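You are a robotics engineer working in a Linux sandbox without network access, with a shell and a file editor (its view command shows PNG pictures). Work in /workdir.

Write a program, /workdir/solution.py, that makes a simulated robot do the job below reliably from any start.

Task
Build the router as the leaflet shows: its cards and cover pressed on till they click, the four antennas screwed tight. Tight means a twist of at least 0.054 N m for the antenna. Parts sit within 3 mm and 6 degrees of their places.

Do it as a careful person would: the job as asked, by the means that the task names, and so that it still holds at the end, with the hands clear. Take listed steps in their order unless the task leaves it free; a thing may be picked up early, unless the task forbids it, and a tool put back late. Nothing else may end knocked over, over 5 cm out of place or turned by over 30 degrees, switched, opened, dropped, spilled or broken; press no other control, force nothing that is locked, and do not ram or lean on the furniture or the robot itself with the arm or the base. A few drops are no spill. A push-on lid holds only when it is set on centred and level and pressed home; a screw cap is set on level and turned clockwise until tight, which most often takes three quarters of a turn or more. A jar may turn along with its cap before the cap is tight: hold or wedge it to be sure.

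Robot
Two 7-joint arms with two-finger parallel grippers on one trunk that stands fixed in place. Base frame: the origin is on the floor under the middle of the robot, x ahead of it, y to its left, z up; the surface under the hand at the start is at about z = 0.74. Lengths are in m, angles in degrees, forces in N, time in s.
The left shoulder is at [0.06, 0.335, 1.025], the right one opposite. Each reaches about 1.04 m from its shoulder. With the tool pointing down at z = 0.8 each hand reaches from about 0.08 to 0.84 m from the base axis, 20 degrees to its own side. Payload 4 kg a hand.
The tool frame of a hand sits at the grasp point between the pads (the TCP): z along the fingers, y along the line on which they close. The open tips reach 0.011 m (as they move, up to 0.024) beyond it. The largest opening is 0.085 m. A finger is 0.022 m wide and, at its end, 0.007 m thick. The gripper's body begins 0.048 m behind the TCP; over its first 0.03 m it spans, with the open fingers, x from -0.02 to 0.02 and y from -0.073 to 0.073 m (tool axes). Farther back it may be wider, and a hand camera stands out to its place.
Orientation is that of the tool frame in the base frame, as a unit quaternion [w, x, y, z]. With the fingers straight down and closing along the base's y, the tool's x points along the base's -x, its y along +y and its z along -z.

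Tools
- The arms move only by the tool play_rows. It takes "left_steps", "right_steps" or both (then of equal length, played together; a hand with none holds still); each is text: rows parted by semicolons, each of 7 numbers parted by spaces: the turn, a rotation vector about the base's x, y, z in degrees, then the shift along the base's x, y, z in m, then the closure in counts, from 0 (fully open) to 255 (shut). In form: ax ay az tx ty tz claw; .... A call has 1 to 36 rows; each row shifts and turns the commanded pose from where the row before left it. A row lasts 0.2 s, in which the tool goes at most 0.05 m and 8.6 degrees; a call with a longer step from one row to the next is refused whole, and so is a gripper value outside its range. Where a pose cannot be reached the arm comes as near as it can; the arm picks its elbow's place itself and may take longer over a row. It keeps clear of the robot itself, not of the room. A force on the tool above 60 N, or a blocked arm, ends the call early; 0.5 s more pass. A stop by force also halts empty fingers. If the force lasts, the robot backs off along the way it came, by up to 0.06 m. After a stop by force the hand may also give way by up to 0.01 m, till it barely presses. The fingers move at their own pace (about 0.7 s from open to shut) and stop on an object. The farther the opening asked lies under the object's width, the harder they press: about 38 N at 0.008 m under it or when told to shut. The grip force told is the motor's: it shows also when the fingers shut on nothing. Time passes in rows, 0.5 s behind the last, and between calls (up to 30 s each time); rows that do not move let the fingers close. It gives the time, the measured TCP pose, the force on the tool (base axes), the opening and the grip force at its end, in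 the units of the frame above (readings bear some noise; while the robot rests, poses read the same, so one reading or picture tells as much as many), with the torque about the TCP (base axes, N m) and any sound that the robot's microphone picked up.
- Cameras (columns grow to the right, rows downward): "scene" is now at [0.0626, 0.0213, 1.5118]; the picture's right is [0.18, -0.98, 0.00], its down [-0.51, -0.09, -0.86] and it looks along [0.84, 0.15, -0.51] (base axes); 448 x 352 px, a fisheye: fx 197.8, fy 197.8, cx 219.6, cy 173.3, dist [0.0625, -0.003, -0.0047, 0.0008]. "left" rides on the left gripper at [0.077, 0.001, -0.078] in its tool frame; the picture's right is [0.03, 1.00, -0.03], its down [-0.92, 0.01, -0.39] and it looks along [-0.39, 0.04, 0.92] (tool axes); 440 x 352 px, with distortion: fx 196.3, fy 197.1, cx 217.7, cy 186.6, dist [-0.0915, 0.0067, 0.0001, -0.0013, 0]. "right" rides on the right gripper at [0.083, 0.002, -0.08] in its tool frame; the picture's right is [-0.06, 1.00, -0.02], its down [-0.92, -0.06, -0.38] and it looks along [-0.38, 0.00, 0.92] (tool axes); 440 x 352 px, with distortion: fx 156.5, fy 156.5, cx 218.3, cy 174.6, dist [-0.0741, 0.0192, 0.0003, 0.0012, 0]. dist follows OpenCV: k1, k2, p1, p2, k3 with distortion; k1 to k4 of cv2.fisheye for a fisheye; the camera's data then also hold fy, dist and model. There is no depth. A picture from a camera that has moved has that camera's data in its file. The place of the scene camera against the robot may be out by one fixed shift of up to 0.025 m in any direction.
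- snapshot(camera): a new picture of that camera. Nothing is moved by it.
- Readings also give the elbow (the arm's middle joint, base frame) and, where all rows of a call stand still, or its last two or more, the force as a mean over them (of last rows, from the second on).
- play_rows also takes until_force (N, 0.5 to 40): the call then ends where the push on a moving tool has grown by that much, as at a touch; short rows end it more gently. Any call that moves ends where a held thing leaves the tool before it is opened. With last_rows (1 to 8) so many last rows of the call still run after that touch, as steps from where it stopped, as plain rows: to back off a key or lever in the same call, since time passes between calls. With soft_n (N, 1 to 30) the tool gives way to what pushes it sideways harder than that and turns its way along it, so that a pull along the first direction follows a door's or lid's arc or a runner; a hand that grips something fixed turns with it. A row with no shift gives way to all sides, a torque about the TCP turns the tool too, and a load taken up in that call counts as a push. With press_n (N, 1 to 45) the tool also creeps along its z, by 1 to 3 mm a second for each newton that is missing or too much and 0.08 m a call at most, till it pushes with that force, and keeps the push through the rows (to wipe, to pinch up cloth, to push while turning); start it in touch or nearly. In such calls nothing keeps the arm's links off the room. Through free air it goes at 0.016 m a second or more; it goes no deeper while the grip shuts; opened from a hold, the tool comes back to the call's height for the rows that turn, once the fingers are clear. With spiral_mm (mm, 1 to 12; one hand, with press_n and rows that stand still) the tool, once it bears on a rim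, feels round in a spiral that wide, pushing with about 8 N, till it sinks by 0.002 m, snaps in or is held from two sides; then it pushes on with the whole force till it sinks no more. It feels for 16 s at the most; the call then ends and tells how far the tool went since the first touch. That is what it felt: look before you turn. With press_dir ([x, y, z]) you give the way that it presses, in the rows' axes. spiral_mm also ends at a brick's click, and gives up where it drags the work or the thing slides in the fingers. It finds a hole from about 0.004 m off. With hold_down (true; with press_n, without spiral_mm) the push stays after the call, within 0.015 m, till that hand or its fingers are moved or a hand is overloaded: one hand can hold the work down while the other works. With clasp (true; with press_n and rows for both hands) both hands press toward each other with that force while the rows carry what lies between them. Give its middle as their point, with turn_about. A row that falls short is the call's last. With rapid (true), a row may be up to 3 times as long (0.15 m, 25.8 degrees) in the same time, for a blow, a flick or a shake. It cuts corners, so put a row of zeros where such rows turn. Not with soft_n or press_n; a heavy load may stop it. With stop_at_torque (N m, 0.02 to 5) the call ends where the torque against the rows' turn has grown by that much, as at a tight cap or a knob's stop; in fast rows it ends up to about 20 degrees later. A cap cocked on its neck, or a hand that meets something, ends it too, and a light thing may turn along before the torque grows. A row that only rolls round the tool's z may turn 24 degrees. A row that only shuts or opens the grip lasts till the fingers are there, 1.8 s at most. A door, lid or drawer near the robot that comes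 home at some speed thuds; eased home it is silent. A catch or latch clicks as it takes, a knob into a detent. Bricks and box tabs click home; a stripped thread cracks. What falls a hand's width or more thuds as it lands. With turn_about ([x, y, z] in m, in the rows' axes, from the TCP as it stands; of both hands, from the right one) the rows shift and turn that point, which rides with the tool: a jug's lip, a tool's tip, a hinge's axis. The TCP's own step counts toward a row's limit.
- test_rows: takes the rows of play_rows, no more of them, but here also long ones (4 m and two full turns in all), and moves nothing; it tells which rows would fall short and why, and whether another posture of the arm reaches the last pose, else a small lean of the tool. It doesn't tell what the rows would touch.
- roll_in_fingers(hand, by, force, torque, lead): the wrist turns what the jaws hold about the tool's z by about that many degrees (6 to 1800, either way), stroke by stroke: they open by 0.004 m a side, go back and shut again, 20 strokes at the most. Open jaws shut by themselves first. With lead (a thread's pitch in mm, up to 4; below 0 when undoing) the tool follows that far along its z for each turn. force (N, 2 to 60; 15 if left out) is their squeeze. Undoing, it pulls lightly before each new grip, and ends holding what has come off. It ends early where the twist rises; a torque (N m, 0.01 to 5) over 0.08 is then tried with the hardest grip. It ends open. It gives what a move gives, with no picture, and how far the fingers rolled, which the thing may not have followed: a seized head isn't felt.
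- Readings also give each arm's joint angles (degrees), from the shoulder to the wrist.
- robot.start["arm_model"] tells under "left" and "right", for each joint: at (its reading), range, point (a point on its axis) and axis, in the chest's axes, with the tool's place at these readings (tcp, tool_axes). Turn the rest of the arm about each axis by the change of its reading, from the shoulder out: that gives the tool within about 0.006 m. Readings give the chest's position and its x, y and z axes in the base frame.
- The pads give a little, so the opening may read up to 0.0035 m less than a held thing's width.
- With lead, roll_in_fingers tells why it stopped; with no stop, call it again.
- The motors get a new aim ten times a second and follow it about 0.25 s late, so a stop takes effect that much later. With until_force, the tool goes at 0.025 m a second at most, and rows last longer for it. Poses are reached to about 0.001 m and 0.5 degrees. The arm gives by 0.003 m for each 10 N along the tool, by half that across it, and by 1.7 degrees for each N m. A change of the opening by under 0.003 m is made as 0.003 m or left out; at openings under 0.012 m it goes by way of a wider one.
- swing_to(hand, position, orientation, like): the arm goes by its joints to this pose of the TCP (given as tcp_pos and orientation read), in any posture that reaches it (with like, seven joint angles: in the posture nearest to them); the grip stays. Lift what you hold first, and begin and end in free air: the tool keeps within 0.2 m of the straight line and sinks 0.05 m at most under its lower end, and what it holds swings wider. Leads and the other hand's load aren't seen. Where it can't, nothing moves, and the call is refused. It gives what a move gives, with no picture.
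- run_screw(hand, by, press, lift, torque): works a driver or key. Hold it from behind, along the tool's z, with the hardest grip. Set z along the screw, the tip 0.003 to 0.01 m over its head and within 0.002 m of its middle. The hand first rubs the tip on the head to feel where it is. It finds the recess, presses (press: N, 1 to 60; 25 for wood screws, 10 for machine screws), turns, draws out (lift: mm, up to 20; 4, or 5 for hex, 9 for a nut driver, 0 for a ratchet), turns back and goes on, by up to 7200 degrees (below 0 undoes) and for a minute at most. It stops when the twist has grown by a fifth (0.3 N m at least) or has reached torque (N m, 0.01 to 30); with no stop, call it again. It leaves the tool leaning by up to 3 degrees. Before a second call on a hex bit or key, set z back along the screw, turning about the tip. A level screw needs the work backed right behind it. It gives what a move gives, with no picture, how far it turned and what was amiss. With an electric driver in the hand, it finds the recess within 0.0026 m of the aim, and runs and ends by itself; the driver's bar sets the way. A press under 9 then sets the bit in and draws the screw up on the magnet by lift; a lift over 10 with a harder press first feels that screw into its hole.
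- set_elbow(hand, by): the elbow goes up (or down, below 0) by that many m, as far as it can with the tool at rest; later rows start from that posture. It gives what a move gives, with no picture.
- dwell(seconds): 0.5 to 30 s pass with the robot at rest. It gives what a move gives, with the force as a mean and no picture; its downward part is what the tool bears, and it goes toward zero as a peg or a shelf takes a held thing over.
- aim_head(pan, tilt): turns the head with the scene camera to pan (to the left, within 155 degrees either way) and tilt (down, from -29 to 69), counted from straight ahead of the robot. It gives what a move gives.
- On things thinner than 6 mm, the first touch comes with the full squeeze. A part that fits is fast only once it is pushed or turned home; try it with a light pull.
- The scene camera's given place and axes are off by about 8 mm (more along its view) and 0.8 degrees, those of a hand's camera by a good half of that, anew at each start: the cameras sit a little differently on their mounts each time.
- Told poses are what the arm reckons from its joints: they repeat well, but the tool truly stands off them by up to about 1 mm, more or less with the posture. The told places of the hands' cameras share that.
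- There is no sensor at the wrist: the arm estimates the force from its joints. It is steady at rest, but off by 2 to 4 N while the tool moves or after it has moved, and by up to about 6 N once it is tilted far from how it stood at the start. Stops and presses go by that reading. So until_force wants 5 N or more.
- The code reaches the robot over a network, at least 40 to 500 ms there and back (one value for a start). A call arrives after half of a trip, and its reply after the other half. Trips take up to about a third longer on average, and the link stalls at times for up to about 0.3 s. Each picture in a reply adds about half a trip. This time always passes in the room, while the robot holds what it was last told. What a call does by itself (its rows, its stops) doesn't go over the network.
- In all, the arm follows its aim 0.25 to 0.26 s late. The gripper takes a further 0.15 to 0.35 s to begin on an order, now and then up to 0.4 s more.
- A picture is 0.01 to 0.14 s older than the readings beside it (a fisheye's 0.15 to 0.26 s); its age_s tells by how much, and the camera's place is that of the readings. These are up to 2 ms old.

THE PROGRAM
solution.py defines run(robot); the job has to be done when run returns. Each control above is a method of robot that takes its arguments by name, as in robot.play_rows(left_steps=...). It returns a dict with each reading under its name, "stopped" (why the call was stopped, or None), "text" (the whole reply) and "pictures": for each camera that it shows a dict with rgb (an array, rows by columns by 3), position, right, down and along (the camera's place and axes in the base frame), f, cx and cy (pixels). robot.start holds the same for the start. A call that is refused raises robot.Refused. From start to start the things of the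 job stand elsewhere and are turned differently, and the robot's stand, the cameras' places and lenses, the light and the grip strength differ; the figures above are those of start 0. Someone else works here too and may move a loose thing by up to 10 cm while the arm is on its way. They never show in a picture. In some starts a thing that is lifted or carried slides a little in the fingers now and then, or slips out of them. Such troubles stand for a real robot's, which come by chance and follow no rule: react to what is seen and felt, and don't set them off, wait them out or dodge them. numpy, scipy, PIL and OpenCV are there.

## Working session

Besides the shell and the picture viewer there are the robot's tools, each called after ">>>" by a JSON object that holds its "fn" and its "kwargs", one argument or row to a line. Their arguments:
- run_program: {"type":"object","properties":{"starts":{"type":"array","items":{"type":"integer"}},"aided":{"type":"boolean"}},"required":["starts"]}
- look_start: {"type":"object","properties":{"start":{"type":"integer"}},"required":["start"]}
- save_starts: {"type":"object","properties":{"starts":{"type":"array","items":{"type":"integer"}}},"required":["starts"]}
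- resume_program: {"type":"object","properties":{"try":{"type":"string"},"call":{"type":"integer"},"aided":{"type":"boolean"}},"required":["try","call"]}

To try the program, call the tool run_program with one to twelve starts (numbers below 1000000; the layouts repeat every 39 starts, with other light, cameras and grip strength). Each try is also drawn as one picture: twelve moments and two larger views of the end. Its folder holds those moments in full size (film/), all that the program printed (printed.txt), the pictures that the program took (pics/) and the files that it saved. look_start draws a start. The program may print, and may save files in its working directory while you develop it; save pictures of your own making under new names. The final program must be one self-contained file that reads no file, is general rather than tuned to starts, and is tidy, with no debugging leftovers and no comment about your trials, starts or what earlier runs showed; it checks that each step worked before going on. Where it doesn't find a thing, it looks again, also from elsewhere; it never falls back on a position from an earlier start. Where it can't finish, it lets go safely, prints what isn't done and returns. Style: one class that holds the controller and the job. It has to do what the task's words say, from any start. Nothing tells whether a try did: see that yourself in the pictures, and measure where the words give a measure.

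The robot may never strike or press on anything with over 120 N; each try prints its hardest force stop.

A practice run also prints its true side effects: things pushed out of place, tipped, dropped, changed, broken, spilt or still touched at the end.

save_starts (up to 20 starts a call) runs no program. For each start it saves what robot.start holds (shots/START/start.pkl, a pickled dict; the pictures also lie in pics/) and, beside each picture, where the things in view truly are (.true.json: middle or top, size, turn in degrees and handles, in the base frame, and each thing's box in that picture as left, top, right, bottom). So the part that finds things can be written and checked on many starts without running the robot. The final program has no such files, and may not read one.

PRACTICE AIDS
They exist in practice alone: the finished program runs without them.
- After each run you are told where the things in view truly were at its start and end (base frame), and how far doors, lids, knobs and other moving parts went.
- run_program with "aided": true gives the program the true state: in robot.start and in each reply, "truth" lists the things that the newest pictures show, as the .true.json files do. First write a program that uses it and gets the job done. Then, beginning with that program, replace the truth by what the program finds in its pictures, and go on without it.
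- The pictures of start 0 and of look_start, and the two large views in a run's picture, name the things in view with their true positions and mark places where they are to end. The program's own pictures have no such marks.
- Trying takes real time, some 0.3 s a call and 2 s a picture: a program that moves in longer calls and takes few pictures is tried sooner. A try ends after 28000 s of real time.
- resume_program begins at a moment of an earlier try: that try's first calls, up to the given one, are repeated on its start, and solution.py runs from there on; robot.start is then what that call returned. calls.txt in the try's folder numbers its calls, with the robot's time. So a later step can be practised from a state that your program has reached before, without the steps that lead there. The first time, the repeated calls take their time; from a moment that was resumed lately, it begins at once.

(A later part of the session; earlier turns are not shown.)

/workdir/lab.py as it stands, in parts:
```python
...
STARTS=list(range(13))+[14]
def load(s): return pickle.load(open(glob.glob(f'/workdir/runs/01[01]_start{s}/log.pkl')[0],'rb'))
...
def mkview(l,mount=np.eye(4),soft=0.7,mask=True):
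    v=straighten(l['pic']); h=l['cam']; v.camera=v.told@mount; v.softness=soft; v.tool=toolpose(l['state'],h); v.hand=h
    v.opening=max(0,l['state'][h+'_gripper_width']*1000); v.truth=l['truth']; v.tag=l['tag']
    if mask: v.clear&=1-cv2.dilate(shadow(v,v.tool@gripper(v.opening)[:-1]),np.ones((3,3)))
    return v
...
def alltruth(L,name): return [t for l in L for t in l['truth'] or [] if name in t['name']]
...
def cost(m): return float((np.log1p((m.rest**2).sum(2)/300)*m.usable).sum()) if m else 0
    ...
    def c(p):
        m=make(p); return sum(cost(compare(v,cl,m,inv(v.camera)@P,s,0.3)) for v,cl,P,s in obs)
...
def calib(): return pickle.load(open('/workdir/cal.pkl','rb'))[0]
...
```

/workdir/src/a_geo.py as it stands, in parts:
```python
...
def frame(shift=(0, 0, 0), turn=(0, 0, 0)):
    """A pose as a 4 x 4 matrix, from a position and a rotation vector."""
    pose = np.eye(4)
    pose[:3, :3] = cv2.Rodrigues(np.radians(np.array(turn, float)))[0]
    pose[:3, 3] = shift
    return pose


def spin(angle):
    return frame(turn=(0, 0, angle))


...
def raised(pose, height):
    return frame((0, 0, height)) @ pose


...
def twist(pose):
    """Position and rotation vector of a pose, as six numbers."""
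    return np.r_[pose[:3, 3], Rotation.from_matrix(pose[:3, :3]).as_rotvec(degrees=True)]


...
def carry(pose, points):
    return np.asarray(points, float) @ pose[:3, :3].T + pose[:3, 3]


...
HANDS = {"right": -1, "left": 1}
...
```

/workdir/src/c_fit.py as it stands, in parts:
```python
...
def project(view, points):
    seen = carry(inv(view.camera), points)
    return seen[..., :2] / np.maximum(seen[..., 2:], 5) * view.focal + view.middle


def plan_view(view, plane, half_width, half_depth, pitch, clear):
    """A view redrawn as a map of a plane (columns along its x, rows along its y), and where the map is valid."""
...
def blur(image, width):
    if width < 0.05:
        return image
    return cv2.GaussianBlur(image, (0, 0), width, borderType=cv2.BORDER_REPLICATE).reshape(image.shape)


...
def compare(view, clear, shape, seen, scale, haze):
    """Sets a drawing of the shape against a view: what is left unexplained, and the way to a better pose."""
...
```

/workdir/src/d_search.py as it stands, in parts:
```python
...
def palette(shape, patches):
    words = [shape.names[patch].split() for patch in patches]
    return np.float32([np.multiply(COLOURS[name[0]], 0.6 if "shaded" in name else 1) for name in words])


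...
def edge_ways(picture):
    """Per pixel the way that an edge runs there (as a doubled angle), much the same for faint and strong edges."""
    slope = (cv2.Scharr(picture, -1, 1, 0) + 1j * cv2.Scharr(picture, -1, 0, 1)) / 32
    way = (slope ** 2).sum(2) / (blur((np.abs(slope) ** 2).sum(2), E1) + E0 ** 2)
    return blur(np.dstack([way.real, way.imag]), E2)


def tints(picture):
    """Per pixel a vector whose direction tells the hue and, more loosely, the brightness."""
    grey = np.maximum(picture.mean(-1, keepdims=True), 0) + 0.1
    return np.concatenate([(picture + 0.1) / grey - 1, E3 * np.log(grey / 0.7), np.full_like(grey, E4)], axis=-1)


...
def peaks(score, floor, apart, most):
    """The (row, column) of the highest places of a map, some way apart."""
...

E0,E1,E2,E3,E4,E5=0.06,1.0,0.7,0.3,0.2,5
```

View /workdir/v/a.png

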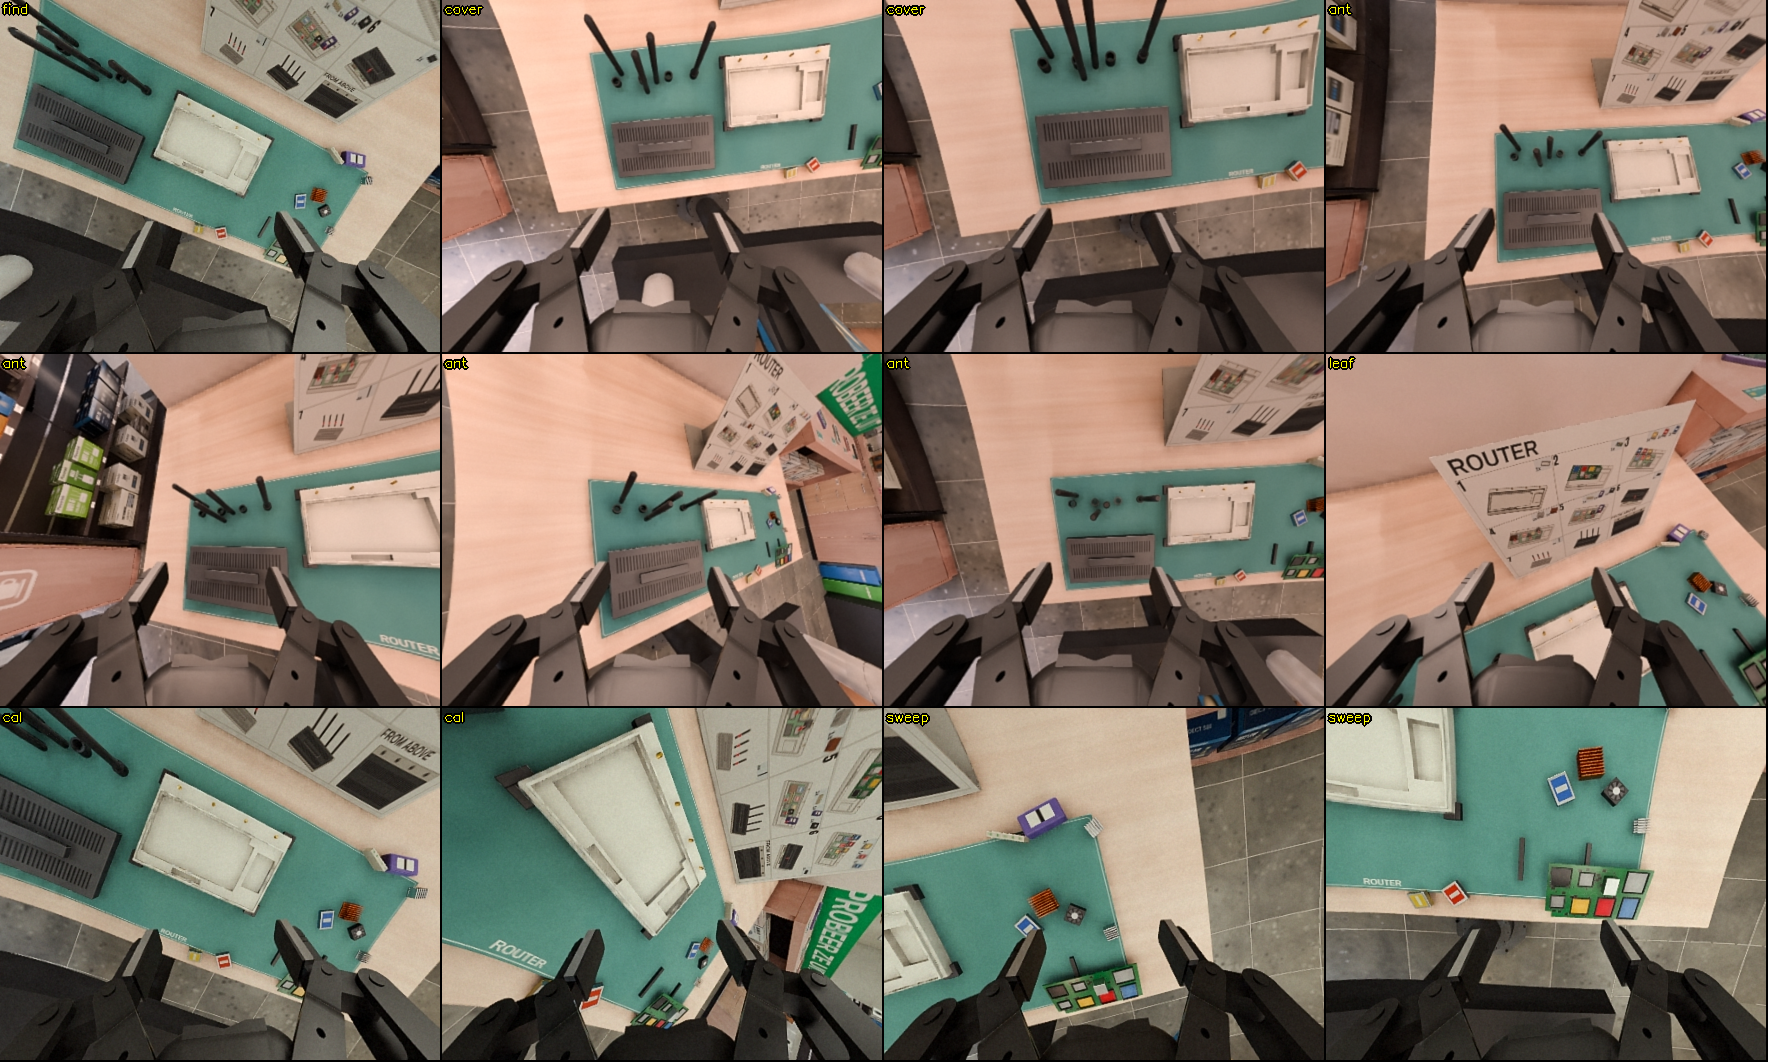

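```bash
cd /workdir && for r in 006_start9 007_start9 008_start9; do echo == $r; cut -c1-260 runs/$r/printed.txt | tail -32; done; sed -n '/^def run/,$p' runs/008_start9/solution.py
```

```text
== 006_start9
go [-31.   5.   0. 101.   0.  74.  31.] [-25.8, 4.3, 5.1, 101.3, -0.2, 74.2, 31.0] [-0.2  0.1  0.3] [ 0.23 -0.11 -0.11] 6.6 None
go [ 11.  15.   0.  98.  -0.  67. -11.] [10.2, 14.9, -1.5, 97.9, 0.4, 67.3, -11.8] [-0.4  0.5  0.5] [ 0.11 -0.    0.  ] 14.9 None
go [-17.  29.   0. 134. -83.  12. 119.] [-19.0, 28.7, -2.0, 134.0, -83.9, 11.5, 119.6] [-0.4  0.4 -0.3] [ 0.34 -0.07  0.07] 22.5 None
go [ -2.  37.   0. 106.  17.  34.  99.] [-3.3, 37.0, -1.3, 106.3, 18.2, 34.1, 97.5] [ 0.2  0.1 -0.1] [0.02 0.04 0.03] 30.2 None
go [-10.  34.   0. 118. -43.  14.  70.] [-9.0, 34.3, 0.6, 117.6, -42.9, 14.4, 69.8] [-0.2  0.3  0.1] [-0.15  0.21 -0.13] 36.0 None
go [  1.  46.   0.  86.  13.  46. 100.] [1.3, 45.9, 1.4, 85.6, 11.7, 45.8, 101.4] [-0.1 -0.4  0.3] [ 0.04  0.01 -0.31] 41.6 None
go [ -9.  42.   0.  98. -24.  24.  50.] [-9.8, 42.1, -0.8, 98.4, -23.3, 23.5, 49.4] [ 0.1 -0.4 -0.1] [ 0.   -0.11 -0.01] 46.9 None
go [ -1.  57.   0.  60.  11.  60. 106.] [-1.5, 57.4, -1.6, 59.9, 12.2, 59.8, 104.6] [-0.1  0.2 -0.5] [ 0.22 -0.11 -0.2 ] 52.4 None
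go [20. 43.  0. 96.  0. 21. -0.] [20.5, 43.2, 1.0, 95.6, -2.3, 21.3, 2.2] [-0.1 -0.8  0.1] [0.05 0.13 0.13] 60.4 None
go [21. 62.  0. 49. 11. 70. 85.] [20.7, 62.4, -0.9, 48.4, 11.6, 69.9, 84.8] [0.  0.2 0.3] [0.02 0.04 0.03] 67.3 None
go [  9.  33.   0. 122. -33.   7.  43.] [7.7, 32.9, -1.1, 121.4, -29.6, 7.0, 40.4] [ 0.2 -0.3  0.1] [0.09 0.02 0.01] 73.2 None
go [14. 45.  0. 87. 14. 47. 87.] [13.3, 45.5, -0.6, 86.5, 14.0, 47.9, 87.0] [0.2 0.3 0.8] [-0.01  0.2   0.02] 78.4 None
go [ -4.  40.   0. 103. -24.  20.  45.] [-3.7, 40.1, -0.1, 103.4, -24.4, 19.6, 45.4] [ 0.2 -0.3 -0.1] [ 0.15 -0.2  -0.11] 83.2 None
go [  4.  55.   0.  65.  11.  58. 100.] [3.1, 55.0, -1.6, 65.1, 12.7, 57.8, 99.3] [-0.2  0.   0. ] [ 0.28 -0.   -0.05] 88.7 None
go [ 24.   0.   0. 124.  30.  34. 124.] [20.4, 0.2, -3.5, 124.3, 30.3, 33.6, 123.9] [-0.1  0.1  0.3] [ 0.04 -0.14  0.04] 94.0 None
unreachable [ 0.48901715 -0.25535027  0.85252075] 0.11182359274897949
unreachable [ 0.48901715 -0.31535027  0.85252075] 0.11209637453615556
go [  57.   35.    0.  139.  -64.  -67. -170.] [55.7, 34.7, -1.3, 138.9, -64.1, -67.7, -173.1] [ 0.5  0.6 -0.2] [-0.36  0.15  0.13] 110.0 None
go [  36.   50.    0.  119.  -47.  -52. -170.] [35.8, 49.7, -0.3, 118.8, -46.2, -52.0, -170.3] [ 0.5 -0.2  0.2] [-0.02 -0.06  0.22] 113.6 None
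go [ 46.  54.   0. 130. -35. -73. 170.] [50.9, 54.1, 6.6, 130.2, -34.5, -70.2, 172.7] [ 0.4 -0.1  0.1] [ 0.09  0.04 -0.13] 133.5 None
go [  53.   54.    0.  120.  -45.  -66. -170.] [51.1, 54.3, -3.5, 119.9, -45.5, -67.8, -173.3] [-0.1  0.5  0.3] [-0.22 -0.08 -0.08] 153.6 None
go [  42.   46.    0.  108.  -42.  -33. -159.] [39.8, 46.6, -3.0, 107.5, -43.6, -34.8, -156.4] [-0.  -0.2 -0.2] [ 0.03 -0.14 -0.1 ] 158.0 None
go [ 36.  50.   0.  90. 102.  15.  63.] [35.7, 50.0, 0.2, 90.1, 102.0, 14.7, 62.7] [-0.4  0.3 -0. ] [-0.11 -0.08 -0.  ] 171.7 None
go [47. 49.  0. 93. 99. 19. 60.] [46.6, 49.0, -0.9, 92.5, 99.7, 19.7, 60.3] [ 0.2 -0.   0.2] [-0.04 -0.17  0.05] 174.8 None
141.89680099487305
== 007_start9
 dwell 39.8 [0.4696, 0.0996, 0.7768] [1.2, -1.4, -0.5] [0.18, 0.23, 0.27] 0.0 37.5 -28.8 None {}
 up15 40.7 [0.4688, 0.1, 0.792] [2.1, -1.6, 0.1] [0.15, 0.35, 0.05] 0.0 37.9 -28.8 None {"left joints allow a turn about the tool's z of": [260.0, -200.0]}
STOP stopped in row 12 (left hand): the force on the tool changed by as much as was asked; the commanded pose now lies on the row's line, as far along as the tool got
touch 160 45.7 [0.4704, 0.0995, 0.7761] [1.0, -0.8, 1.6] [0.2, 0.32, 0.04] 0.0321 0.4 -28.6 stopped in row 12 (left hand): the force on the tool changed by as much as was asked; the commanded pose now lies on the row's line, as far along as the tool got {"left
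 dwell 47.0 [0.4706, 0.0995, 0.7761] [1.2, -0.9, 1.4] [0.18, 0.32, 0.03] 0.0321 0.0 -28.6 None {}
 up15 48.0 [0.47, 0.1, 0.7913] [1.2, -1.4, -1.6] [0.23, 0.37, 0.08] 0.0321 0.1 -28.6 None {"left joints allow a turn about the tool's z of": [260.0, -200.0]}
STOP stopped in row 18 (left hand): the force on the tool changed by as much as was asked; the commanded pose now lies on the row's line, as far along as the tool got
touch 60 54.2 [0.4703, 0.0995, 0.7705] [1.5, -0.5, 2.0] [0.04, 0.26, 0.05] 0.0648 0.9 -28.5 stopped in row 18 (left hand): the force on the tool changed by as much as was asked; the commanded pose now lies on the row's line, as far along as the tool got {"left
 dwell 55.5 [0.4704, 0.0994, 0.7705] [1.5, -0.6, 1.7] [0.04, 0.27, 0.04] 0.0648 0.1 -28.6 None {}
 up15 56.5 [0.4702, 0.0997, 0.7856] [2.4, -1.4, -0.2] [0.09, 0.39, 0.19] 0.0648 0.0 -28.6 None {"left joints allow a turn about the tool's z of": [260.0, -200.0]}
STOP stopped in row 25 (left hand): the force on the tool changed by as much as was asked; the commanded pose now lies on the row's line, as far along as the tool got
touch 0 64.2 [0.4702, 0.1002, 0.7638] [1.9, -0.6, 1.2] [0.12, 0.54, 0.01] 0.0852 1.0 -28.4 stopped in row 25 (left hand): the force on the tool changed by as much as was asked; the commanded pose now lies on the row's line, as far along as the tool got {"left 
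 dwell 65.4 [0.4702, 0.1002, 0.7638] [1.8, -0.3, 0.8] [0.11, 0.54, 0.01] 0.0852 1.1 -28.4 None {}
 up15 66.4 [0.4699, 0.1001, 0.7786] [2.7, -1.9, -2.4] [0.11, 0.41, 0.02] 0.0849 0.0 -28.3 None {"left joints allow a turn about the tool's z of": [260.0, -200.0]}
go [  4.  40.   0.  71.   0.  70. -94.] [4.1, 39.6, 1.4, 70.7, -1.2, 69.7, -92.6] [0.3 0.2 0. ] [-0.16  0.    0.  ] 73.8 None
grip 77.9 [0.6224, 0.2942, 0.8851] [0.9, 1.8, -0.7] [-0.24, 0.19, 0.05] 0.0117 47.0 -92.9 None {"left joints allow a turn about the tool's z of": [310.0, -120.0]}
lift 79.6 [0.6218, 0.2941, 0.9307] [1.8, 0.5, -0.9] [-0.2, 0.42, 0.01] 0.0117 46.8 -92.7 None {"left joints allow a turn about the tool's z of": [300.0, -110.0]}
hover 85.4 [0.6625, 0.1512, 0.9146] [1.9, -0.7, -0.3] [0.06, 0.44, 0.07] 0.0117 47.1 -24.3 None {"left joints allow a turn about the tool's z of": [220.0, -170.0]}
STOP stopped in row 13 (left hand): the force on the tool changed by as much as was asked; the commanded pose now lies on the row's line, as far along as the tool got
touch 89.3 [0.6616, 0.1524, 0.9056] [1.9, -0.7, 1.5] [0.13, 0.42, -0.03] 0.0117 46.6 -24.1 stopped in row 13 (left hand): the force on the tool changed by as much as was asked; the commanded pose now lies on the row's line, as far along as the tool got {"left 
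spiral 106.7 [0.6646, 0.1524, 0.9058] [-0.7, 2.6, 6.0] [0.09, 0.66, 0.08] 0.0117 46.8 -22.5 None {"left joints allow a turn about the tool's z of": [220.0, -170.0], 'the left tool went since the first touch': [0.003, -0.0001, 0.0002]}
turn 108.5 [0.6646, 0.1524, 0.9056] [-0.5, 2.4, 5.5] [0.08, 0.39, 0.1] 0.0117 46.8 4.1 None {"left joints allow a turn about the tool's z of": [190.0, -200.0]}
turn 110.2 [0.6643, 0.1523, 0.9055] [-1.5, 2.9, 6.0] [-0.05, 0.58, 0.1] 0.0117 46.3 31.7 None {"left joints allow a turn about the tool's z of": [160.0, -230.0]}
turn 112.1 [0.6641, 0.1519, 0.9053] [-2.0, 3.1, 3.6] [-0.15, 0.4, 0.15] 0.0117 46.8 59.5 None {"left joints allow a turn about the tool's z of": [130.0, -260.0]}
turn 113.9 [0.6642, 0.1518, 0.9052] [-1.9, 2.3, 4.4] [-0.01, 0.51, 0.18] 0.0117 46.7 87.4 None {"left joints allow a turn about the tool's z of": [100.0, -290.0]}
turn 115.7 [0.6642, 0.1516, 0.9051] [-2.8, 2.9, 5.6] [-0.04, 0.24, 0.14] 0.0117 46.9 115.4 None {"left joints allow a turn about the tool's z of": [70.0, -320.0]}
turn 117.5 [0.6638, 0.1515, 0.905] [0.1, 2.1, 4.5] [0.01, 0.79, 0.01] 0.0117 47.3 143.3 None {"left joints allow a turn about the tool's z of": [40.0, -350.0]}
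[{'name': 'antenna', 'centre': [0.614, 0.45, 0.819], 'size': [0.012, 0.012, 0.134], 'yaw': -20.0, 'tilt': 0, 'foot_top_z': [0.752, 0.886]}, {'name': 'antenna', 'centre': [0.643, 0.391, 0.819], 'size': [0.012, 0.012, 0.134], 'yaw': 86.0, 'tilt': 0, 'foot_top_z'
roll 195.9 [0.6613, 0.1526, 0.902] [1.8, 1.3, 0.1] [-0.2, 0.33, 0.07] 0.018 0.1 102.0 the twist at the wrist rose to the torque asked for {'fingers rolled': 882.0, 'strokes': 7}
[{'name': 'antenna', 'centre': [0.614, 0.45, 0.819], 'size': [0.012, 0.012, 0.134], 'yaw': -20.0, 'tilt': 0, 'foot_top_z': [0.752, 0.886]}, {'name': 'antenna', 'centre': [0.643, 0.391, 0.819], 'size': [0.012, 0.012, 0.134], 'yaw': 86.0, 'tilt': 0, 'foot_top_z'
roll 207.7 [0.6613, 0.1525, 0.9021] [2.6, -0.4, 0.5] [0.04, 0.42, 0.01] 0.018 0.0 104.2 the twist at the wrist rose to the torque asked for {'fingers rolled': 2.0, 'strokes': 2}
[{'name': 'antenna', 'centre': [0.614, 0.45, 0.819], 'size': [0.012, 0.012, 0.134], 'yaw': -20.0, 'tilt': 0, 'foot_top_z': [0.752, 0.886]}, {'name': 'antenna', 'centre': [0.643, 0.391, 0.819], 'size': [0.012, 0.012, 0.134], 'yaw': 86.0, 'tilt': 0, 'foot_top_z'
== 008_start9
stroke 3 79.8 [0.6642, 0.0929, 0.8989] [0.7, -1.0, -2.6] [-0.06, 0.2, 0.1] 0.0111 4.5 30.4  {}
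[([0.664, 0.092, 0.839], -102.0, 0), ([0.601, 0.059, 0.765], -87.0, 0)]
 shut 86.1 [0.6643, 0.0927, 0.8992] [1.3, -1.0, -1.6] [0.12, 0.12, -0.06] 0.0111 4.7 -70.9  {}
stroke 4 89.2 [0.6641, 0.0932, 0.8989] [1.7, -1.5, -2.0] [-0.01, 0.27, 0.06] 0.0111 4.3 30.0  {}
 shut 95.0 [0.6636, 0.0924, 0.8991] [1.9, -0.3, 0.7] [0.09, 0.32, 0.04] 0.0111 5.3 -70.4  {}
stroke 5 98.0 [0.6641, 0.0929, 0.8989] [2.7, -0.6, -4.5] [-0.11, 0.33, -0.1] 0.0117 4.4 30.8  {}
 shut 103.7 [0.664, 0.0922, 0.8992] [0.9, 0.6, -0.2] [-0.07, 0.18, -0.01] 0.0117 4.9 -70.7  {}
stroke 6 106.8 [0.6644, 0.0931, 0.8988] [0.9, 0.0, -2.5] [-0.12, 0.06, 0.16] 0.0117 4.9 30.5  {}
 shut 112.2 [0.6638, 0.0919, 0.8996] [-0.3, -1.6, 0.6] [0.1, 0.07, 0.03] 0.0117 2.1 -69.7  {}
stroke 7 115.3 [0.6638, 0.093, 0.8994] [0.0, 0.3, 0.4] [0.11, 0.28, 0.15] 0.0117 4.1 30.9  {}
 shut 121.0 [0.6637, 0.0925, 0.8997] [1.8, -0.1, 0.9] [-0.1, 0.23, 0.01] 0.0117 3.7 -69.6  {}
stroke 8 124.0 [0.6638, 0.0928, 0.8992] [1.7, -0.8, -1.0] [0.08, 0.46, -0.01] 0.0111 4.4 30.9  {}
[([0.664, 0.092, 0.838], -136.0, 0), ([0.601, 0.059, 0.765], -87.0, 0)]
 shut 130.0 [0.6639, 0.0928, 0.8997] [1.0, 1.5, -0.7] [-0.09, 0.12, -0.28] 0.0111 3.9 -68.9  {}
stroke 9 133.0 [0.6638, 0.0927, 0.8993] [1.1, -2.2, -2.3] [0.27, 0.31, 0.08] 0.0117 4.2 30.7  {}
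 shut 138.7 [0.6643, 0.0927, 0.899] [0.2, -1.4, 1.0] [0.09, 0.12, 0.07] 0.0117 4.1 -69.4  {}
stroke 10 141.8 [0.6647, 0.0931, 0.8992] [1.2, -1.4, -3.1] [0.12, 0.15, 0.11] 0.0117 4.1 31.8  {}
[([0.665, 0.093, 0.838], 52.0, 0), ([0.601, 0.06, 0.765], -87.0, 0)]
 shut 148.1 [0.6642, 0.0925, 0.8997] [1.0, -1.2, 0.4] [0.21, 0.25, 0.07] 0.0117 1.9 -69.5  {}
stroke 11 151.5 [0.6648, 0.0926, 0.901] [1.4, -2.8, 2.9] [0.19, 0.1, 0.13] 0.0117 4.8 31.6  {}
[([0.664, 0.092, 0.837], -3.0, 0), ([0.601, 0.059, 0.765], -87.0, 0)]
 shut 158.5 [0.6647, 0.0929, 0.8999] [0.3, -2.3, -0.1] [0.18, 0.05, 0.05] 0.0117 1.7 -68.9  {}
stroke 12 161.5 [0.6645, 0.0939, 0.8988] [1.4, -1.5, -2.9] [-0.05, 0.4, 0.11] 0.0117 2.7 32.6  {}
[([0.664, 0.093, 0.837], -58.0, 0), ([0.601, 0.06, 0.765], -87.0, 0)]
 shut 168.4 [0.6637, 0.0923, 0.8993] [0.6, 0.3, 1.1] [-0.03, 0.3, 0.0] 0.0117 4.4 -68.3  {}
stroke 13 171.9 [0.6641, 0.0928, 0.8996] [2.6, -1.8, 0.2] [0.2, 0.21, 0.16] 0.0117 6.9 32.1  {}
[([0.665, 0.092, 0.837], -99.0, 0), ([0.601, 0.059, 0.765], -87.0, 0)]
open 173.5 [0.6642, 0.093, 0.8984] [2.0, -1.9, -0.4] [0.24, 0.23, 0.11] 0.0201 0.1 32.1  {}
 shut 178.1 [0.6642, 0.0924, 0.899] [1.4, -1.3, -0.7] [0.08, 0.07, -0.04] 0.0111 46.7 -67.8  {}
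hard 181.1 [0.6643, 0.0919, 0.8996] [4.5, -1.6, 0.2] [-0.04, 0.38, 0.18] 0.0111 46.2 32.7  {}
[([0.664, 0.093, 0.837], -99.0, 0), ([0.6, 0.06, 0.765], -87.0, 0)]
open 182.9 [0.6639, 0.0931, 0.8983] [2.2, -1.5, 1.0] [0.35, 0.43, 0.04] 0.0201 0.1 32.9  {}
def run(robot):
    b=B(robot); h='left'
    def ants():
        r=b.snap(h,'t'); print([(t['centre'],t['yaw'],t['tilt']) for t in r['truth'] if t['name'] in('antenna','router shell') and t['centre'][1]<0.2])
    R=rz(-10)@ry(-30)@rz(180)@DOWN
    b.go(h,[0.612,0.294,0.93],R)
    b.move(h,[0.612,0.294,0.93],R,claw=180)
    b.move(h,[0.622,0.294,0.880],R,v=0.01)
    tgt=np.array([0.622,0.294,0.880])
    b.move(h,tgt,R,claw=255,hold=4); brief(b,h,'grip')
    b.move(h,[0.622,0.294,0.93],R,v=0.01); brief(b,h,'lift')
    st=np.array([0.601,0.0598,0])+rz(-87.3)@np.array([-0.0313,0.0681,0])*0.952
    b.move(h,[0.58,0.25,0.93],R,v=0.02)
    b.move(h,st+[0,0,0.93],R,v=0.02)
    b.go(h,st+[0,0,0.92],R)
    for k in range(6):
        pts=[np.array([np.cos(i*2.4+k),np.sin(i*2.4+k),0.7*np.sin(i*1.7)])*0.003*(1-i/8) for i in range(9)]
        d=np.diff([np.zeros(3)]+pts,axis=0)
        b.last=robot.play_rows(left_steps=';'.join('0 0 0 %.5f %.5f %.5f 255'%tuple(x) for x in d)); print('dither',np.round((b.pose(h)[0]-st-[0,0,0.92])*1000,1))
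    b.last=robot.play_rows(left_steps=';'.join(['0 0 0 0 0 -0.001 255']*30),until_force=5); brief(b,h,'touch')
    def rows(a,n,c,dz=0,**kw):
        b.last=robot.play_rows(left_steps=';'.join(['0 0 %.3f 0 0 %.6f %d'%(a/n,dz/n,c)]*n),**kw)
    rows(-45,6,255,-0.0005); brief(b,h,'first'); ants()
    for i in range(14):
        rows(0,1,195); rows(90,11,195); rows(0,1,224); brief(b,h,' shut')
        rows(-90,11,224,-0.0001); brief(b,h,'stroke %d'%i)
        if i in (0,3,8,10,11,12,13): ants()
    rows(0,1,195); brief(b,h,'open');rows(90,11,195); rows(0,1,255); brief(b,h,' shut')
    rows(-90,11,255); brief(b,h,'hard'); ants()
    rows(0,1,195); brief(b,h,'open')
    b.save()
```

```bash
cd /workdir && python - <<'E'
import pickle,numpy as np
s=pickle.load(open('shots/0/start.pkl','rb'))
for h in('left','right'):
    print(h); 
    for k,v in s['arm_model'][h].items(): print(' ',k,np.round(v,3).tolist() if not isinstance(v,str) else v)
print([k for k in s])
E
cat t1.py | head -40
```

```text
left
  at [-0.81, 19.05, -38.59, 81.7, 11.83, 83.31, 142.4]
  range [[-175.0, 175.0], [-126.0, 126.0], [-175.0, 175.0], [2.0, 145.0], [-175.0, 175.0], [-117.0, 117.0], [-175.0, 175.0]]
  point [[0.06, 0.33, -0.128], [0.06, 0.335, 0.0], [0.128, 0.343, 0.199], [0.194, 0.339, 0.399], [0.354, 0.207, 0.376], [0.437, 0.143, 0.364], [0.437, 0.143, 0.196]]
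  axis [[0.0, 0.0, -1.0], [-0.014, 1.0, 0.0], [0.326, 0.005, 0.945], [0.578, 0.79, -0.204], [0.787, -0.606, -0.116], [0.61, 0.792, 0.0], [0.0, -0.0, -1.0]]
import json,glob,numpy as np,pickle
def truth(s):
    T={}
    for f in glob.glob(f'shots/{s}/pics/*.true.json'):
        for t in json.load(open(f))['things']: T[(t['name'],tuple(t.get('centre',t.get('top',[0]))))]=t
    return list(T.values())
if __name__=='__main__':
  names=set()
  for s in range(20):
    T=truth(s); names|={t['name'] for t in T}
    sh=[t for t in T if t['name']=='router shell']
    if not sh: print(s,'no shell'); continue
    sh=sh[0]; c=np.array(sh['centre'][:2])*1000; a=np.radians(sh['yaw']); R=np.array([[np.cos(a),-np.sin(a)],[np.sin(a),np.cos(a)]])
    d=lambda p,sg: int(np.linalg.norm(c+R@p-[60,335*sg]))
    lf=[t for t in T if 'leaf' in t['name']]
    parts=[t for t in T if any(k in t['name'] for k in('card','sink','fan','battery','guide'))]
    P=np.array([R.T@(np.array(t['centre'][:2])*1000-c) for t in parts])
    print(s,c,'blue R/L',d([-64,26],-1),d([-64,26],1),'small',d([70,19],-1),d([70,19],1),'leaf',[((R.T@(np.array(t['centre'][:2])*1000-c)).round(),t['yaw']-sh['yaw'],t['size']) for t in lf],'parts',P.min(0).round(),P.max(0).round(),int(max(np.linalg.norm(np.array(t['centre'][:2])*1000-[60,-335]) for t in parts)))
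  print(names)Traceback (most recent call last):
  File "<stdin>", line 5, in <module>
    return _wrapfunc(a, 'round', decimals=decimals, out=out)
    return _wrapit(obj, method, *args, **kwds)
    result = getattr(arr, method)(*args, **kwds)
numpy._core._exceptions._UFuncOutputCastingError: Cannot cast ufunc 'multiply' output from dtype('float64') to dtype('bool') with casting rule 'same_kind'
```

```bash
cd /workdir && python - <<'E'
import re
s=open('src/d_search.py').read()
s=s.replace('\nE0,E1,E2,E3,E4,E5=0.06,1.0,0.7,0.3,0.2,5\n','')
for k,v in zip(range(6),('0.06','1.0','0.7','0.3','0.2','5')): s=s.replace('E%d'%k,v)
s=s.rstrip()+'''


def spot_shell(view, plane):
    """The poses that the shell may have: it is the pale oblong on the teal mat, either way round."""
    half, pitch = 450, 3
    picture, valid = plan_view(view, plane, half, half, pitch, view.clear)
    red, green, blue = cv2.split(blur(picture, 1))
    teal = cv2.morphologyEx(((green > 1.25 * red + 5) & (blue > 1.05 * red)) * valid, cv2.MORPH_OPEN, np.ones((5, 5)))
    outlines = cv2.findContours(teal, cv2.RETR_EXTERNAL, cv2.CHAIN_APPROX_SIMPLE)[0]
    if not outlines:
        return []
    mat = cv2.fillConvexPoly(np.zeros_like(teal), cv2.convexHull(max(outlines, key=cv2.contourArea)), 1)
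    pale = ((red > 1.8 * np.median(red[teal > 0])) & (green > 1.1 * np.median(green[teal > 0]))) * mat
    pale = cv2.morphologyEx(cv2.morphologyEx(pale, cv2.MORPH_CLOSE, np.ones((3, 3))), cv2.MORPH_OPEN, np.ones((15, 15)))
    for outline in cv2.findContours(pale, cv2.RETR_EXTERNAL, cv2.CHAIN_APPROX_SIMPLE)[0]:
        middle, size, turn = cv2.minAreaRect(outline)
        if np.allclose(np.sort(size)[::-1] * pitch, KINDS["shell"].size[:2], rtol=0.2):
            pose = plane @ frame((*(np.array(middle) * pitch - half), 0)) @ spin(turn + 90 * (size[0] < size[1]))
            return [pose, pose @ spin(180)]
    return []


def spot_rods(sights, scale, plane, half):
    """Likely poses, with their scores, of antennas that stand on a plane: they are thin and dark in every view."""
    x, y, z = np.meshgrid(np.arange(-half, half, 2.5), np.arange(-half, half, 2.5), np.linspace(12, 134, 12) * scale)
    points = carry(plane, np.stack([x, y, z], axis=-1)).reshape(len(x), -1, 3)
    votes = []
    for view, clear in sights:
        green = blur(view.rgb[..., 1] / view.white[1], 0.7)
        side = 2 * round(view.focal / 11) + 1
        around = cv2.morphologyEx(green, cv2.MORPH_CLOSE, np.ones((side, side)))
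        dark = np.where(clear, np.clip((1 - green / (around + 0.01)) * 2.2, 0, 1) * (green < 0.42), 0.4)
        pixels = project(view, points).astype(np.float32)
        votes.append(cv2.remap(dark.astype(np.float32), pixels, None, cv2.INTER_LINEAR, borderValue=0.4).reshape(x.shape))
    score = blur(np.prod(votes, axis=0).mean(2), 0.8)
    return [(score[spot], plane @ frame((x[spot][0], y[spot][0], 0))) for spot in peaks(score, 0.1, 6, 8)]


def resemblance(shape, pose, scale, sights):
    """How much the views look like the shape in this pose, by edges and by hues: from 0 to 1, for the worst view."""
    def cosine(one, other, weights):
        common, own, others = (((a * b).sum(2) * weights).sum() for a, b in ((one, other), (one, one), (other, other)))
        return max(common, 0) / math.sqrt(own * others + 1e-9)

    scores = []
    for view, clear in sights:
        match = compare(view, clear, shape, inv(view.camera) @ pose, scale, 0.5)
        if match is None:
            return 0
        cover = 1 - match.drawn.share[0]
        seen = match.rgb / view.white
        drawn = np.tensordot(match.drawn.share, palette(shape, match.drawn.patches), (0, 0))
        drawn += (1 - cover[..., None]) * match.shades[0] / view.white
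        scores.append(cosine(edge_ways(seen), edge_ways(drawn), match.usable * (cover > 0.1))
                      * cosine(tints(seen), tints(drawn), match.usable * cover ** 4))
    return min(scores)
'''
open('src/d_search.py','w').write(s)
E
cat > t5.py <<'E'
from lab import *
from multiprocessing import Pool
C=calib()
def job(s):
    L=load(s);c=C[s];t0=time.time();K=KINDS['shell'].shape
    v=mkview([l for l in L if l['tag']=='find'][0])
    P=spot_shell(v,frame((620,0,765)))
    if not P: return f'{s} none'
    R=[]
    for p in P:
        pic,ok=plan_view(v,p,100,60,4,v.clear); v.white=np.float32(np.percentile(pic[ok>0],75,axis=0))
        r=fit(K,raised(p,-17),0.96,[(v,v.clear)],[10,10,20,.01,.01,5],[2,0.5]); R.append((resemblance(K,r.pose,0.96,[(v,v.clear)]),r.pose))
    R.sort(key=lambda x:-x[0]);P=R[0][1];sc=.96
    out=f'{s:2d} {R[0][0]:.2f} {R[1][0]:.2f} {twist(inv(c["true"])@P)[[0,1,2,5]].round(1)}'
    for h in HANDS:
        V=[mkview(l) for l in L if l['tag']=='cal' and l['cam']==h]
        V=[V[i] for i in IDX]
        r=fit(K,P,sc,[(v,v.clear) for v in V],[10,10,15,.01,.01,3,4] if h=='right' else [1,1,1,.01,.01,.3],[5,3,1.5,0.5],[5,5,8,.6,.6,.6])
        P,sc=r.pose,r.scale
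        out+=f' | {twist(inv(c[h][0])@P)[[0,1,2,5]].round(1)} {100*(sc/c["scale"]-1):.2f} {twist(inv(c[h][1])@r.shifted).round(1)}'
    return out+' %.0fs'%(time.time()-t0)
IDX=eval(sys.argv[1])
with Pool(2) as pool: print('\n'.join(pool.map(job,STARTS)))
E
python t5.py "range(7)"
```

```text
 0 0.71 0.66 [ -4.5  -2.2 -11.3  -0.2] | [-0.1  0.  -0.4  0.1] -0.19 [-0.  -0.4  0.9 -0.1  0.  -0.1] | [-0.1  0.1 -0.6  0.1] -0.19 [ 0.6 -1.   1.3 -0.1 -0.1 -0.1] 12s
 1 0.77 0.73 [-0.7  3.7 12.7  0.2] | [-0.2  0.1 -0.8 -0.1] 0.03 [ 0.2 -0.6  0.8 -0.1 -0.1  0.1] | [-0.2  0.1 -0.4 -0.1] 0.03 [ 0.2 -0.6  0.2 -0.1 -0.1  0.1] 15s
 2 0.84 0.80 [-3.9  4.7  2.   0.4] | [-0.1  0.  -0.4 -0.1] -0.02 [ 0.1 -0.4  0.4 -0.1 -0.   0.1] | [-0.1  0.1 -0.8  0.1] -0.02 [ 0.4 -0.7  0.8 -0.1 -0.1 -0.1] 12s
 3 0.83 0.78 [-1.8  0.7  2.7  0.3] | [-0.1  0.1 -0.9 -0. ] 0.19 [-0.1 -0.3  0.5 -0.   0.   0. ] | [-0.1  0.1 -0.7  0. ] 0.19 [ 0.1 -0.6  0.4 -0.1 -0.  -0.1] 13s
 4 0.86 0.80 [ -0.8   0.5 -10.8   0.3] | [-0.2  0.1 -0.8  0. ] 0.17 [ 0.2 -0.4  0.3 -0.  -0.  -0. ] | [-0.1  0.1 -0.7 -0.2] 0.17 [ 0.1 -1.   0.1 -0.2 -0.1  0.1] 12s
 5 0.85 0.79 [-4.2  2.3  0.8  0.3] | [-0.1  0.1 -0.7 -0. ] 0.24 [ 0.  -0.5  0.2 -0.1 -0.   0. ] | [-0.   0.1 -0.8 -0. ] 0.24 [ 0.4 -0.6  0.2 -0.1 -0.1 -0. ] 11s
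 6 0.73 0.67 [  5.8   0.8 -11.4   0.5] | [-0.   0.1 -0.4 -0.2] -0.31 [-0.1 -0.6  1.1 -0.1 -0.   0.2] | [-0.1  0.1 -0.4 -0. ] -0.31 [-0.  -0.7  1.2 -0.1  0.   0. ] 11s
 7 0.82 0.79 [-0.3  8.2 -2.  -0.1] | [-0.1  0.2 -1.3  0.1] 1.28 [-0.  -0.2 -1.5 -0.1 -0.  -0.1] | [-0.1  0.1 -0.9  0. ] 1.28 [ 0.2 -0.3 -2.1 -0.2 -0.  -0. ] 12s
 8 0.82 0.76 [  0.4  -6.1 -18.9   0. ] | [-0.1  0.3 -1.   0.1] -0.43 [ 0.1 -1.   2.1 -0.1 -0.  -0.1] | [ 0.   0.1 -1.1 -0. ] -0.43 [ 0.4 -0.9  2.3 -0.1 -0.1  0. ] 11s
 9 0.79 0.72 [  2.5  -1.8 -12.3  -0.3] | [-0.  -0.   0.2  0. ] -0.69 [ 0.2 -0.   1.5  0.1 -0.  -0. ] | [-0.1  0.  -0.2 -0.1] -0.69 [ 0.6 -1.1  1.6 -0.2 -0.1  0.1] 12s
10 0.74 0.68 [ 1.7 -3.4 -7.2  1.3] | [ 0.1 -0.1 -0.5  0.1] 1.11 [-0.5  0.3 -1.5  0.   0.1 -0.1] | [ 0.   0.  -0.7  0.1] 1.11 [ 0.1 -0.  -1.6 -0.1  0.  -0.1] 13s
11 0.87 0.82 [-3.4 -0.4  9.2  0.3] | [-0.1  0.1 -0.6 -0.1] 0.23 [ 0.1 -0.4 -0.  -0.1 -0.   0.1] | [-0.2  0.1 -0.6 -0. ] 0.23 [ 0.4 -0.9  0.1 -0.2 -0.1 -0. ] 11s
12 0.81 0.74 [ 2.9  7.  -1.4 -0.3] | [ 0.  0. -0.  0.] 0.44 [-0.1  0.2 -1.  -0.1  0.   0. ] | [-0.1  0.  -0.5  0.1] 0.44 [ 0.3  0.2 -0.5 -0.  -0.  -0.1] 12s
14 0.68 0.61 [-3.7 -4.4 -9.   0.1] | [-0.   0.1 -0.5 -0.1] 0.79 [-0.2  0.1 -1.1 -0.   0.   0.1] | [ 0.1  0.1 -0.8  0.2] 0.79 [ 0.2 -0.2 -0.8 -0.1 -0.  -0.2] 13s
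```

```bash
cd /workdir && python - <<'E'
from lab import *
C=calib()
for s in STARTS:
    L=load(s); print(s,round(C[s]['scale'],4),[(n,(np.array(t['size'][:2])*1000/sz).round(3).tolist()) for n,sz in (('teal',(880,340)),('shell',(250,160)),('cover',(250,136)),('main',(181,102))) for t in alltruth(L,n)[:1]],[round(l['pic']['f']) for l in L if l['tag']=='up'],C[s]['right'][2],C[s]['left'][2])
E
```

```text
0 0.9259 [('teal', [0.926, 0.926]), ('shell', [0.924, 0.925]), ('cover', [0.924, 0.926]), ('main', [0.928, 0.922])] [156, 196] 0.44999999999999996 0.5999999999999999
1 0.9894 [('teal', [0.99, 0.988]), ('shell', [0.988, 0.988]), ('cover', [0.988, 0.993]), ('main', [0.989, 0.99])] [174, 144] 0.7499999999999999 0.3
2 0.9656 [('teal', [0.966, 0.965]), ('shell', [0.964, 0.969]), ('cover', [0.964, 0.963]), ('main', [0.967, 0.971])] [142, 162] 0.3 0.3
3 0.9646 [('teal', [0.965, 0.965]), ('shell', [0.964, 0.962]), ('cover', [0.964, 0.963]), ('main', [0.967, 0.961])] [160, 133] 0.44999999999999996 0.44999999999999996
4 0.9566 [('teal', [0.957, 0.956]), ('shell', [0.956, 0.956]), ('cover', [0.956, 0.956]), ('main', [0.956, 0.961])] [150, 150] 0.44999999999999996 0.44999999999999996
5 0.9362 [('teal', [0.936, 0.935]), ('shell', [0.936, 0.938]), ('cover', [0.936, 0.934]), ('main', [0.934, 0.931])] [158, 189] 0.5999999999999999 0.44999999999999996
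6 0.9293 [('teal', [0.93, 0.929]), ('shell', [0.928, 0.931]), ('cover', [0.928, 0.926]), ('main', [0.928, 0.931])] [168, 157] 0.44999999999999996 0.44999999999999996
7 0.9293 [('teal', [0.93, 0.929]), ('shell', [0.928, 0.931]), ('cover', [0.928, 0.926]), ('main', [0.928, 0.931])] [138, 163] 0.5999999999999999 0.44999999999999996
8 0.9502 [('teal', [0.95, 0.95]), ('shell', [0.952, 0.95]), ('cover', [0.952, 0.949]), ('main', [0.95, 0.951])] [155, 180] 0.44999999999999996 0.5999999999999999
9 0.9577 [('teal', [0.958, 0.959]), ('shell', [0.956, 0.956]), ('cover', [0.956, 0.956]), ('main', [0.956, 0.961])] [216, 131] 0.44999999999999996 0.44999999999999996
10 0.9362 [('teal', [0.936, 0.935]), ('shell', [0.936, 0.938]), ('cover', [0.936, 0.934]), ('main', [0.939, 0.941])] [165, 212] 0.7499999999999999 0.5999999999999999
11 0.9468 [('teal', [0.947, 0.947]), ('shell', [0.948, 0.944]), ('cover', [0.948, 0.949]), ('main', [0.945, 0.951])] [136, 154] 0.44999999999999996 0.8999999999999999
12 0.9533 [('teal', [0.953, 0.953]), ('shell', [0.952, 0.956]), ('cover', [0.952, 0.956]), ('main', [0.956, 0.951])] [151, 241] 0.5999999999999999 0.5999999999999999
14 0.9489 [('teal', [0.949, 0.95]), ('shell', [0.948, 0.95]), ('cover', [0.948, 0.949]), ('main', [0.95, 0.951])] [172, 184] 0.5999999999999999 0.44999999999999996
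```

```bash
cd /workdir && cat > t6.py <<'E'
from lab import *
from multiprocessing import Pool
C=calib()
def job(s):
    L=load(s);c=C[s];t0=time.time();K=KINDS['shell'].shape;out=f'{s:2d}'
    for h in HANDS:
        res=[]
        for ff in (0.98,1,1.02):
            V=[mkview(l,c[h][1]) for l in L if l['tag']=='cal' and l['cam']==h]
            for v in V: v.focal*=ff
            r=fit(K,c[h][0],c['scale'],[(v,v.clear) for v in V],[10,10,15,.01,.01,3,4],[1.5,0.5,0.5],[5,5,8,.6,.6,.6])
            res.append((sum(cost(m) for m in r.matches),100*(r.scale/c['scale']-1),r.pose[2,3]-c[h][0][2,3],r.doubt[6]))
        res=np.array(res);a=res[:,0]; best=2*(a[0]-a[2])/2/(a[0]+a[2]-2*a[1])
        out+=f' | f% {best:.2f} cost {(a-a[1]).round()} scale {res[:,1]} z {res[:,2]} d {res[1,3]:.2f}'
    return out
with Pool(2) as pool: print('\n'.join(pool.map(job,[0,2,7,9,10,14])))
E
python t6.py
```

```text
 0 | f% 0.45 cost [1865.    0.  715.] scale [ 1.76 -0.06 -1.98] z [-0.36 -0.38 -0.41] d 0.40 | f% 0.61 cost [2405.    0.  586.] scale [ 2.16  0.55 -1.07] z [-0.6  -0.72 -0.96] d 0.30
 2 | f% -0.11 cost [738.   0. 919.] scale [ 2.04 -0.09 -2.1 ] z [-0.17 -0.36 -0.32] d 0.41 | f% -1.14 cost [-121.    0. 1824.] scale [ 2.46  0.54 -1.31] z [-0.87 -0.92 -0.87] d 0.30
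 7 | f% 0.70 cost [2936.    0.  512.] scale [ 3.43  1.23 -1.23] z [-0.9  -1.23 -1.42] d 0.39 | f% 0.08 cost [2836.    0. 2416.] scale [ 2.28  0.34 -1.5 ] z [-0.43 -0.66 -0.66] d 0.29
 9 | f% 0.16 cost [6515.    0. 4728.] scale [ 1.43 -0.43 -2.08] z [0.13 0.14 0.07] d 0.41 | f% -0.58 cost [ 509.    0. 1904.] scale [ 2.22  0.23 -2.04] z [-0.08 -0.37 -0.42] d 0.31
10 | f% -0.25 cost [-35.   0. -58.] scale [ 3.2   1.24 -0.94] z [-0.23 -0.33 -0.67] d 0.41 | f% 1.06 cost [4291.    0. -134.] scale [ 2.62  0.92 -0.54] z [-0.81 -0.66 -0.81] d 0.30
14 | f% 0.67 cost [3967.    0.  794.] scale [ 2.35  0.9  -0.87] z [-0.39 -0.48 -0.58] d 0.42 | f% -0.47 cost [ 511.    0. 1435.] scale [ 1.81 -0.23 -1.83] z [-0.51 -0.6  -0.64] d 0.30
```

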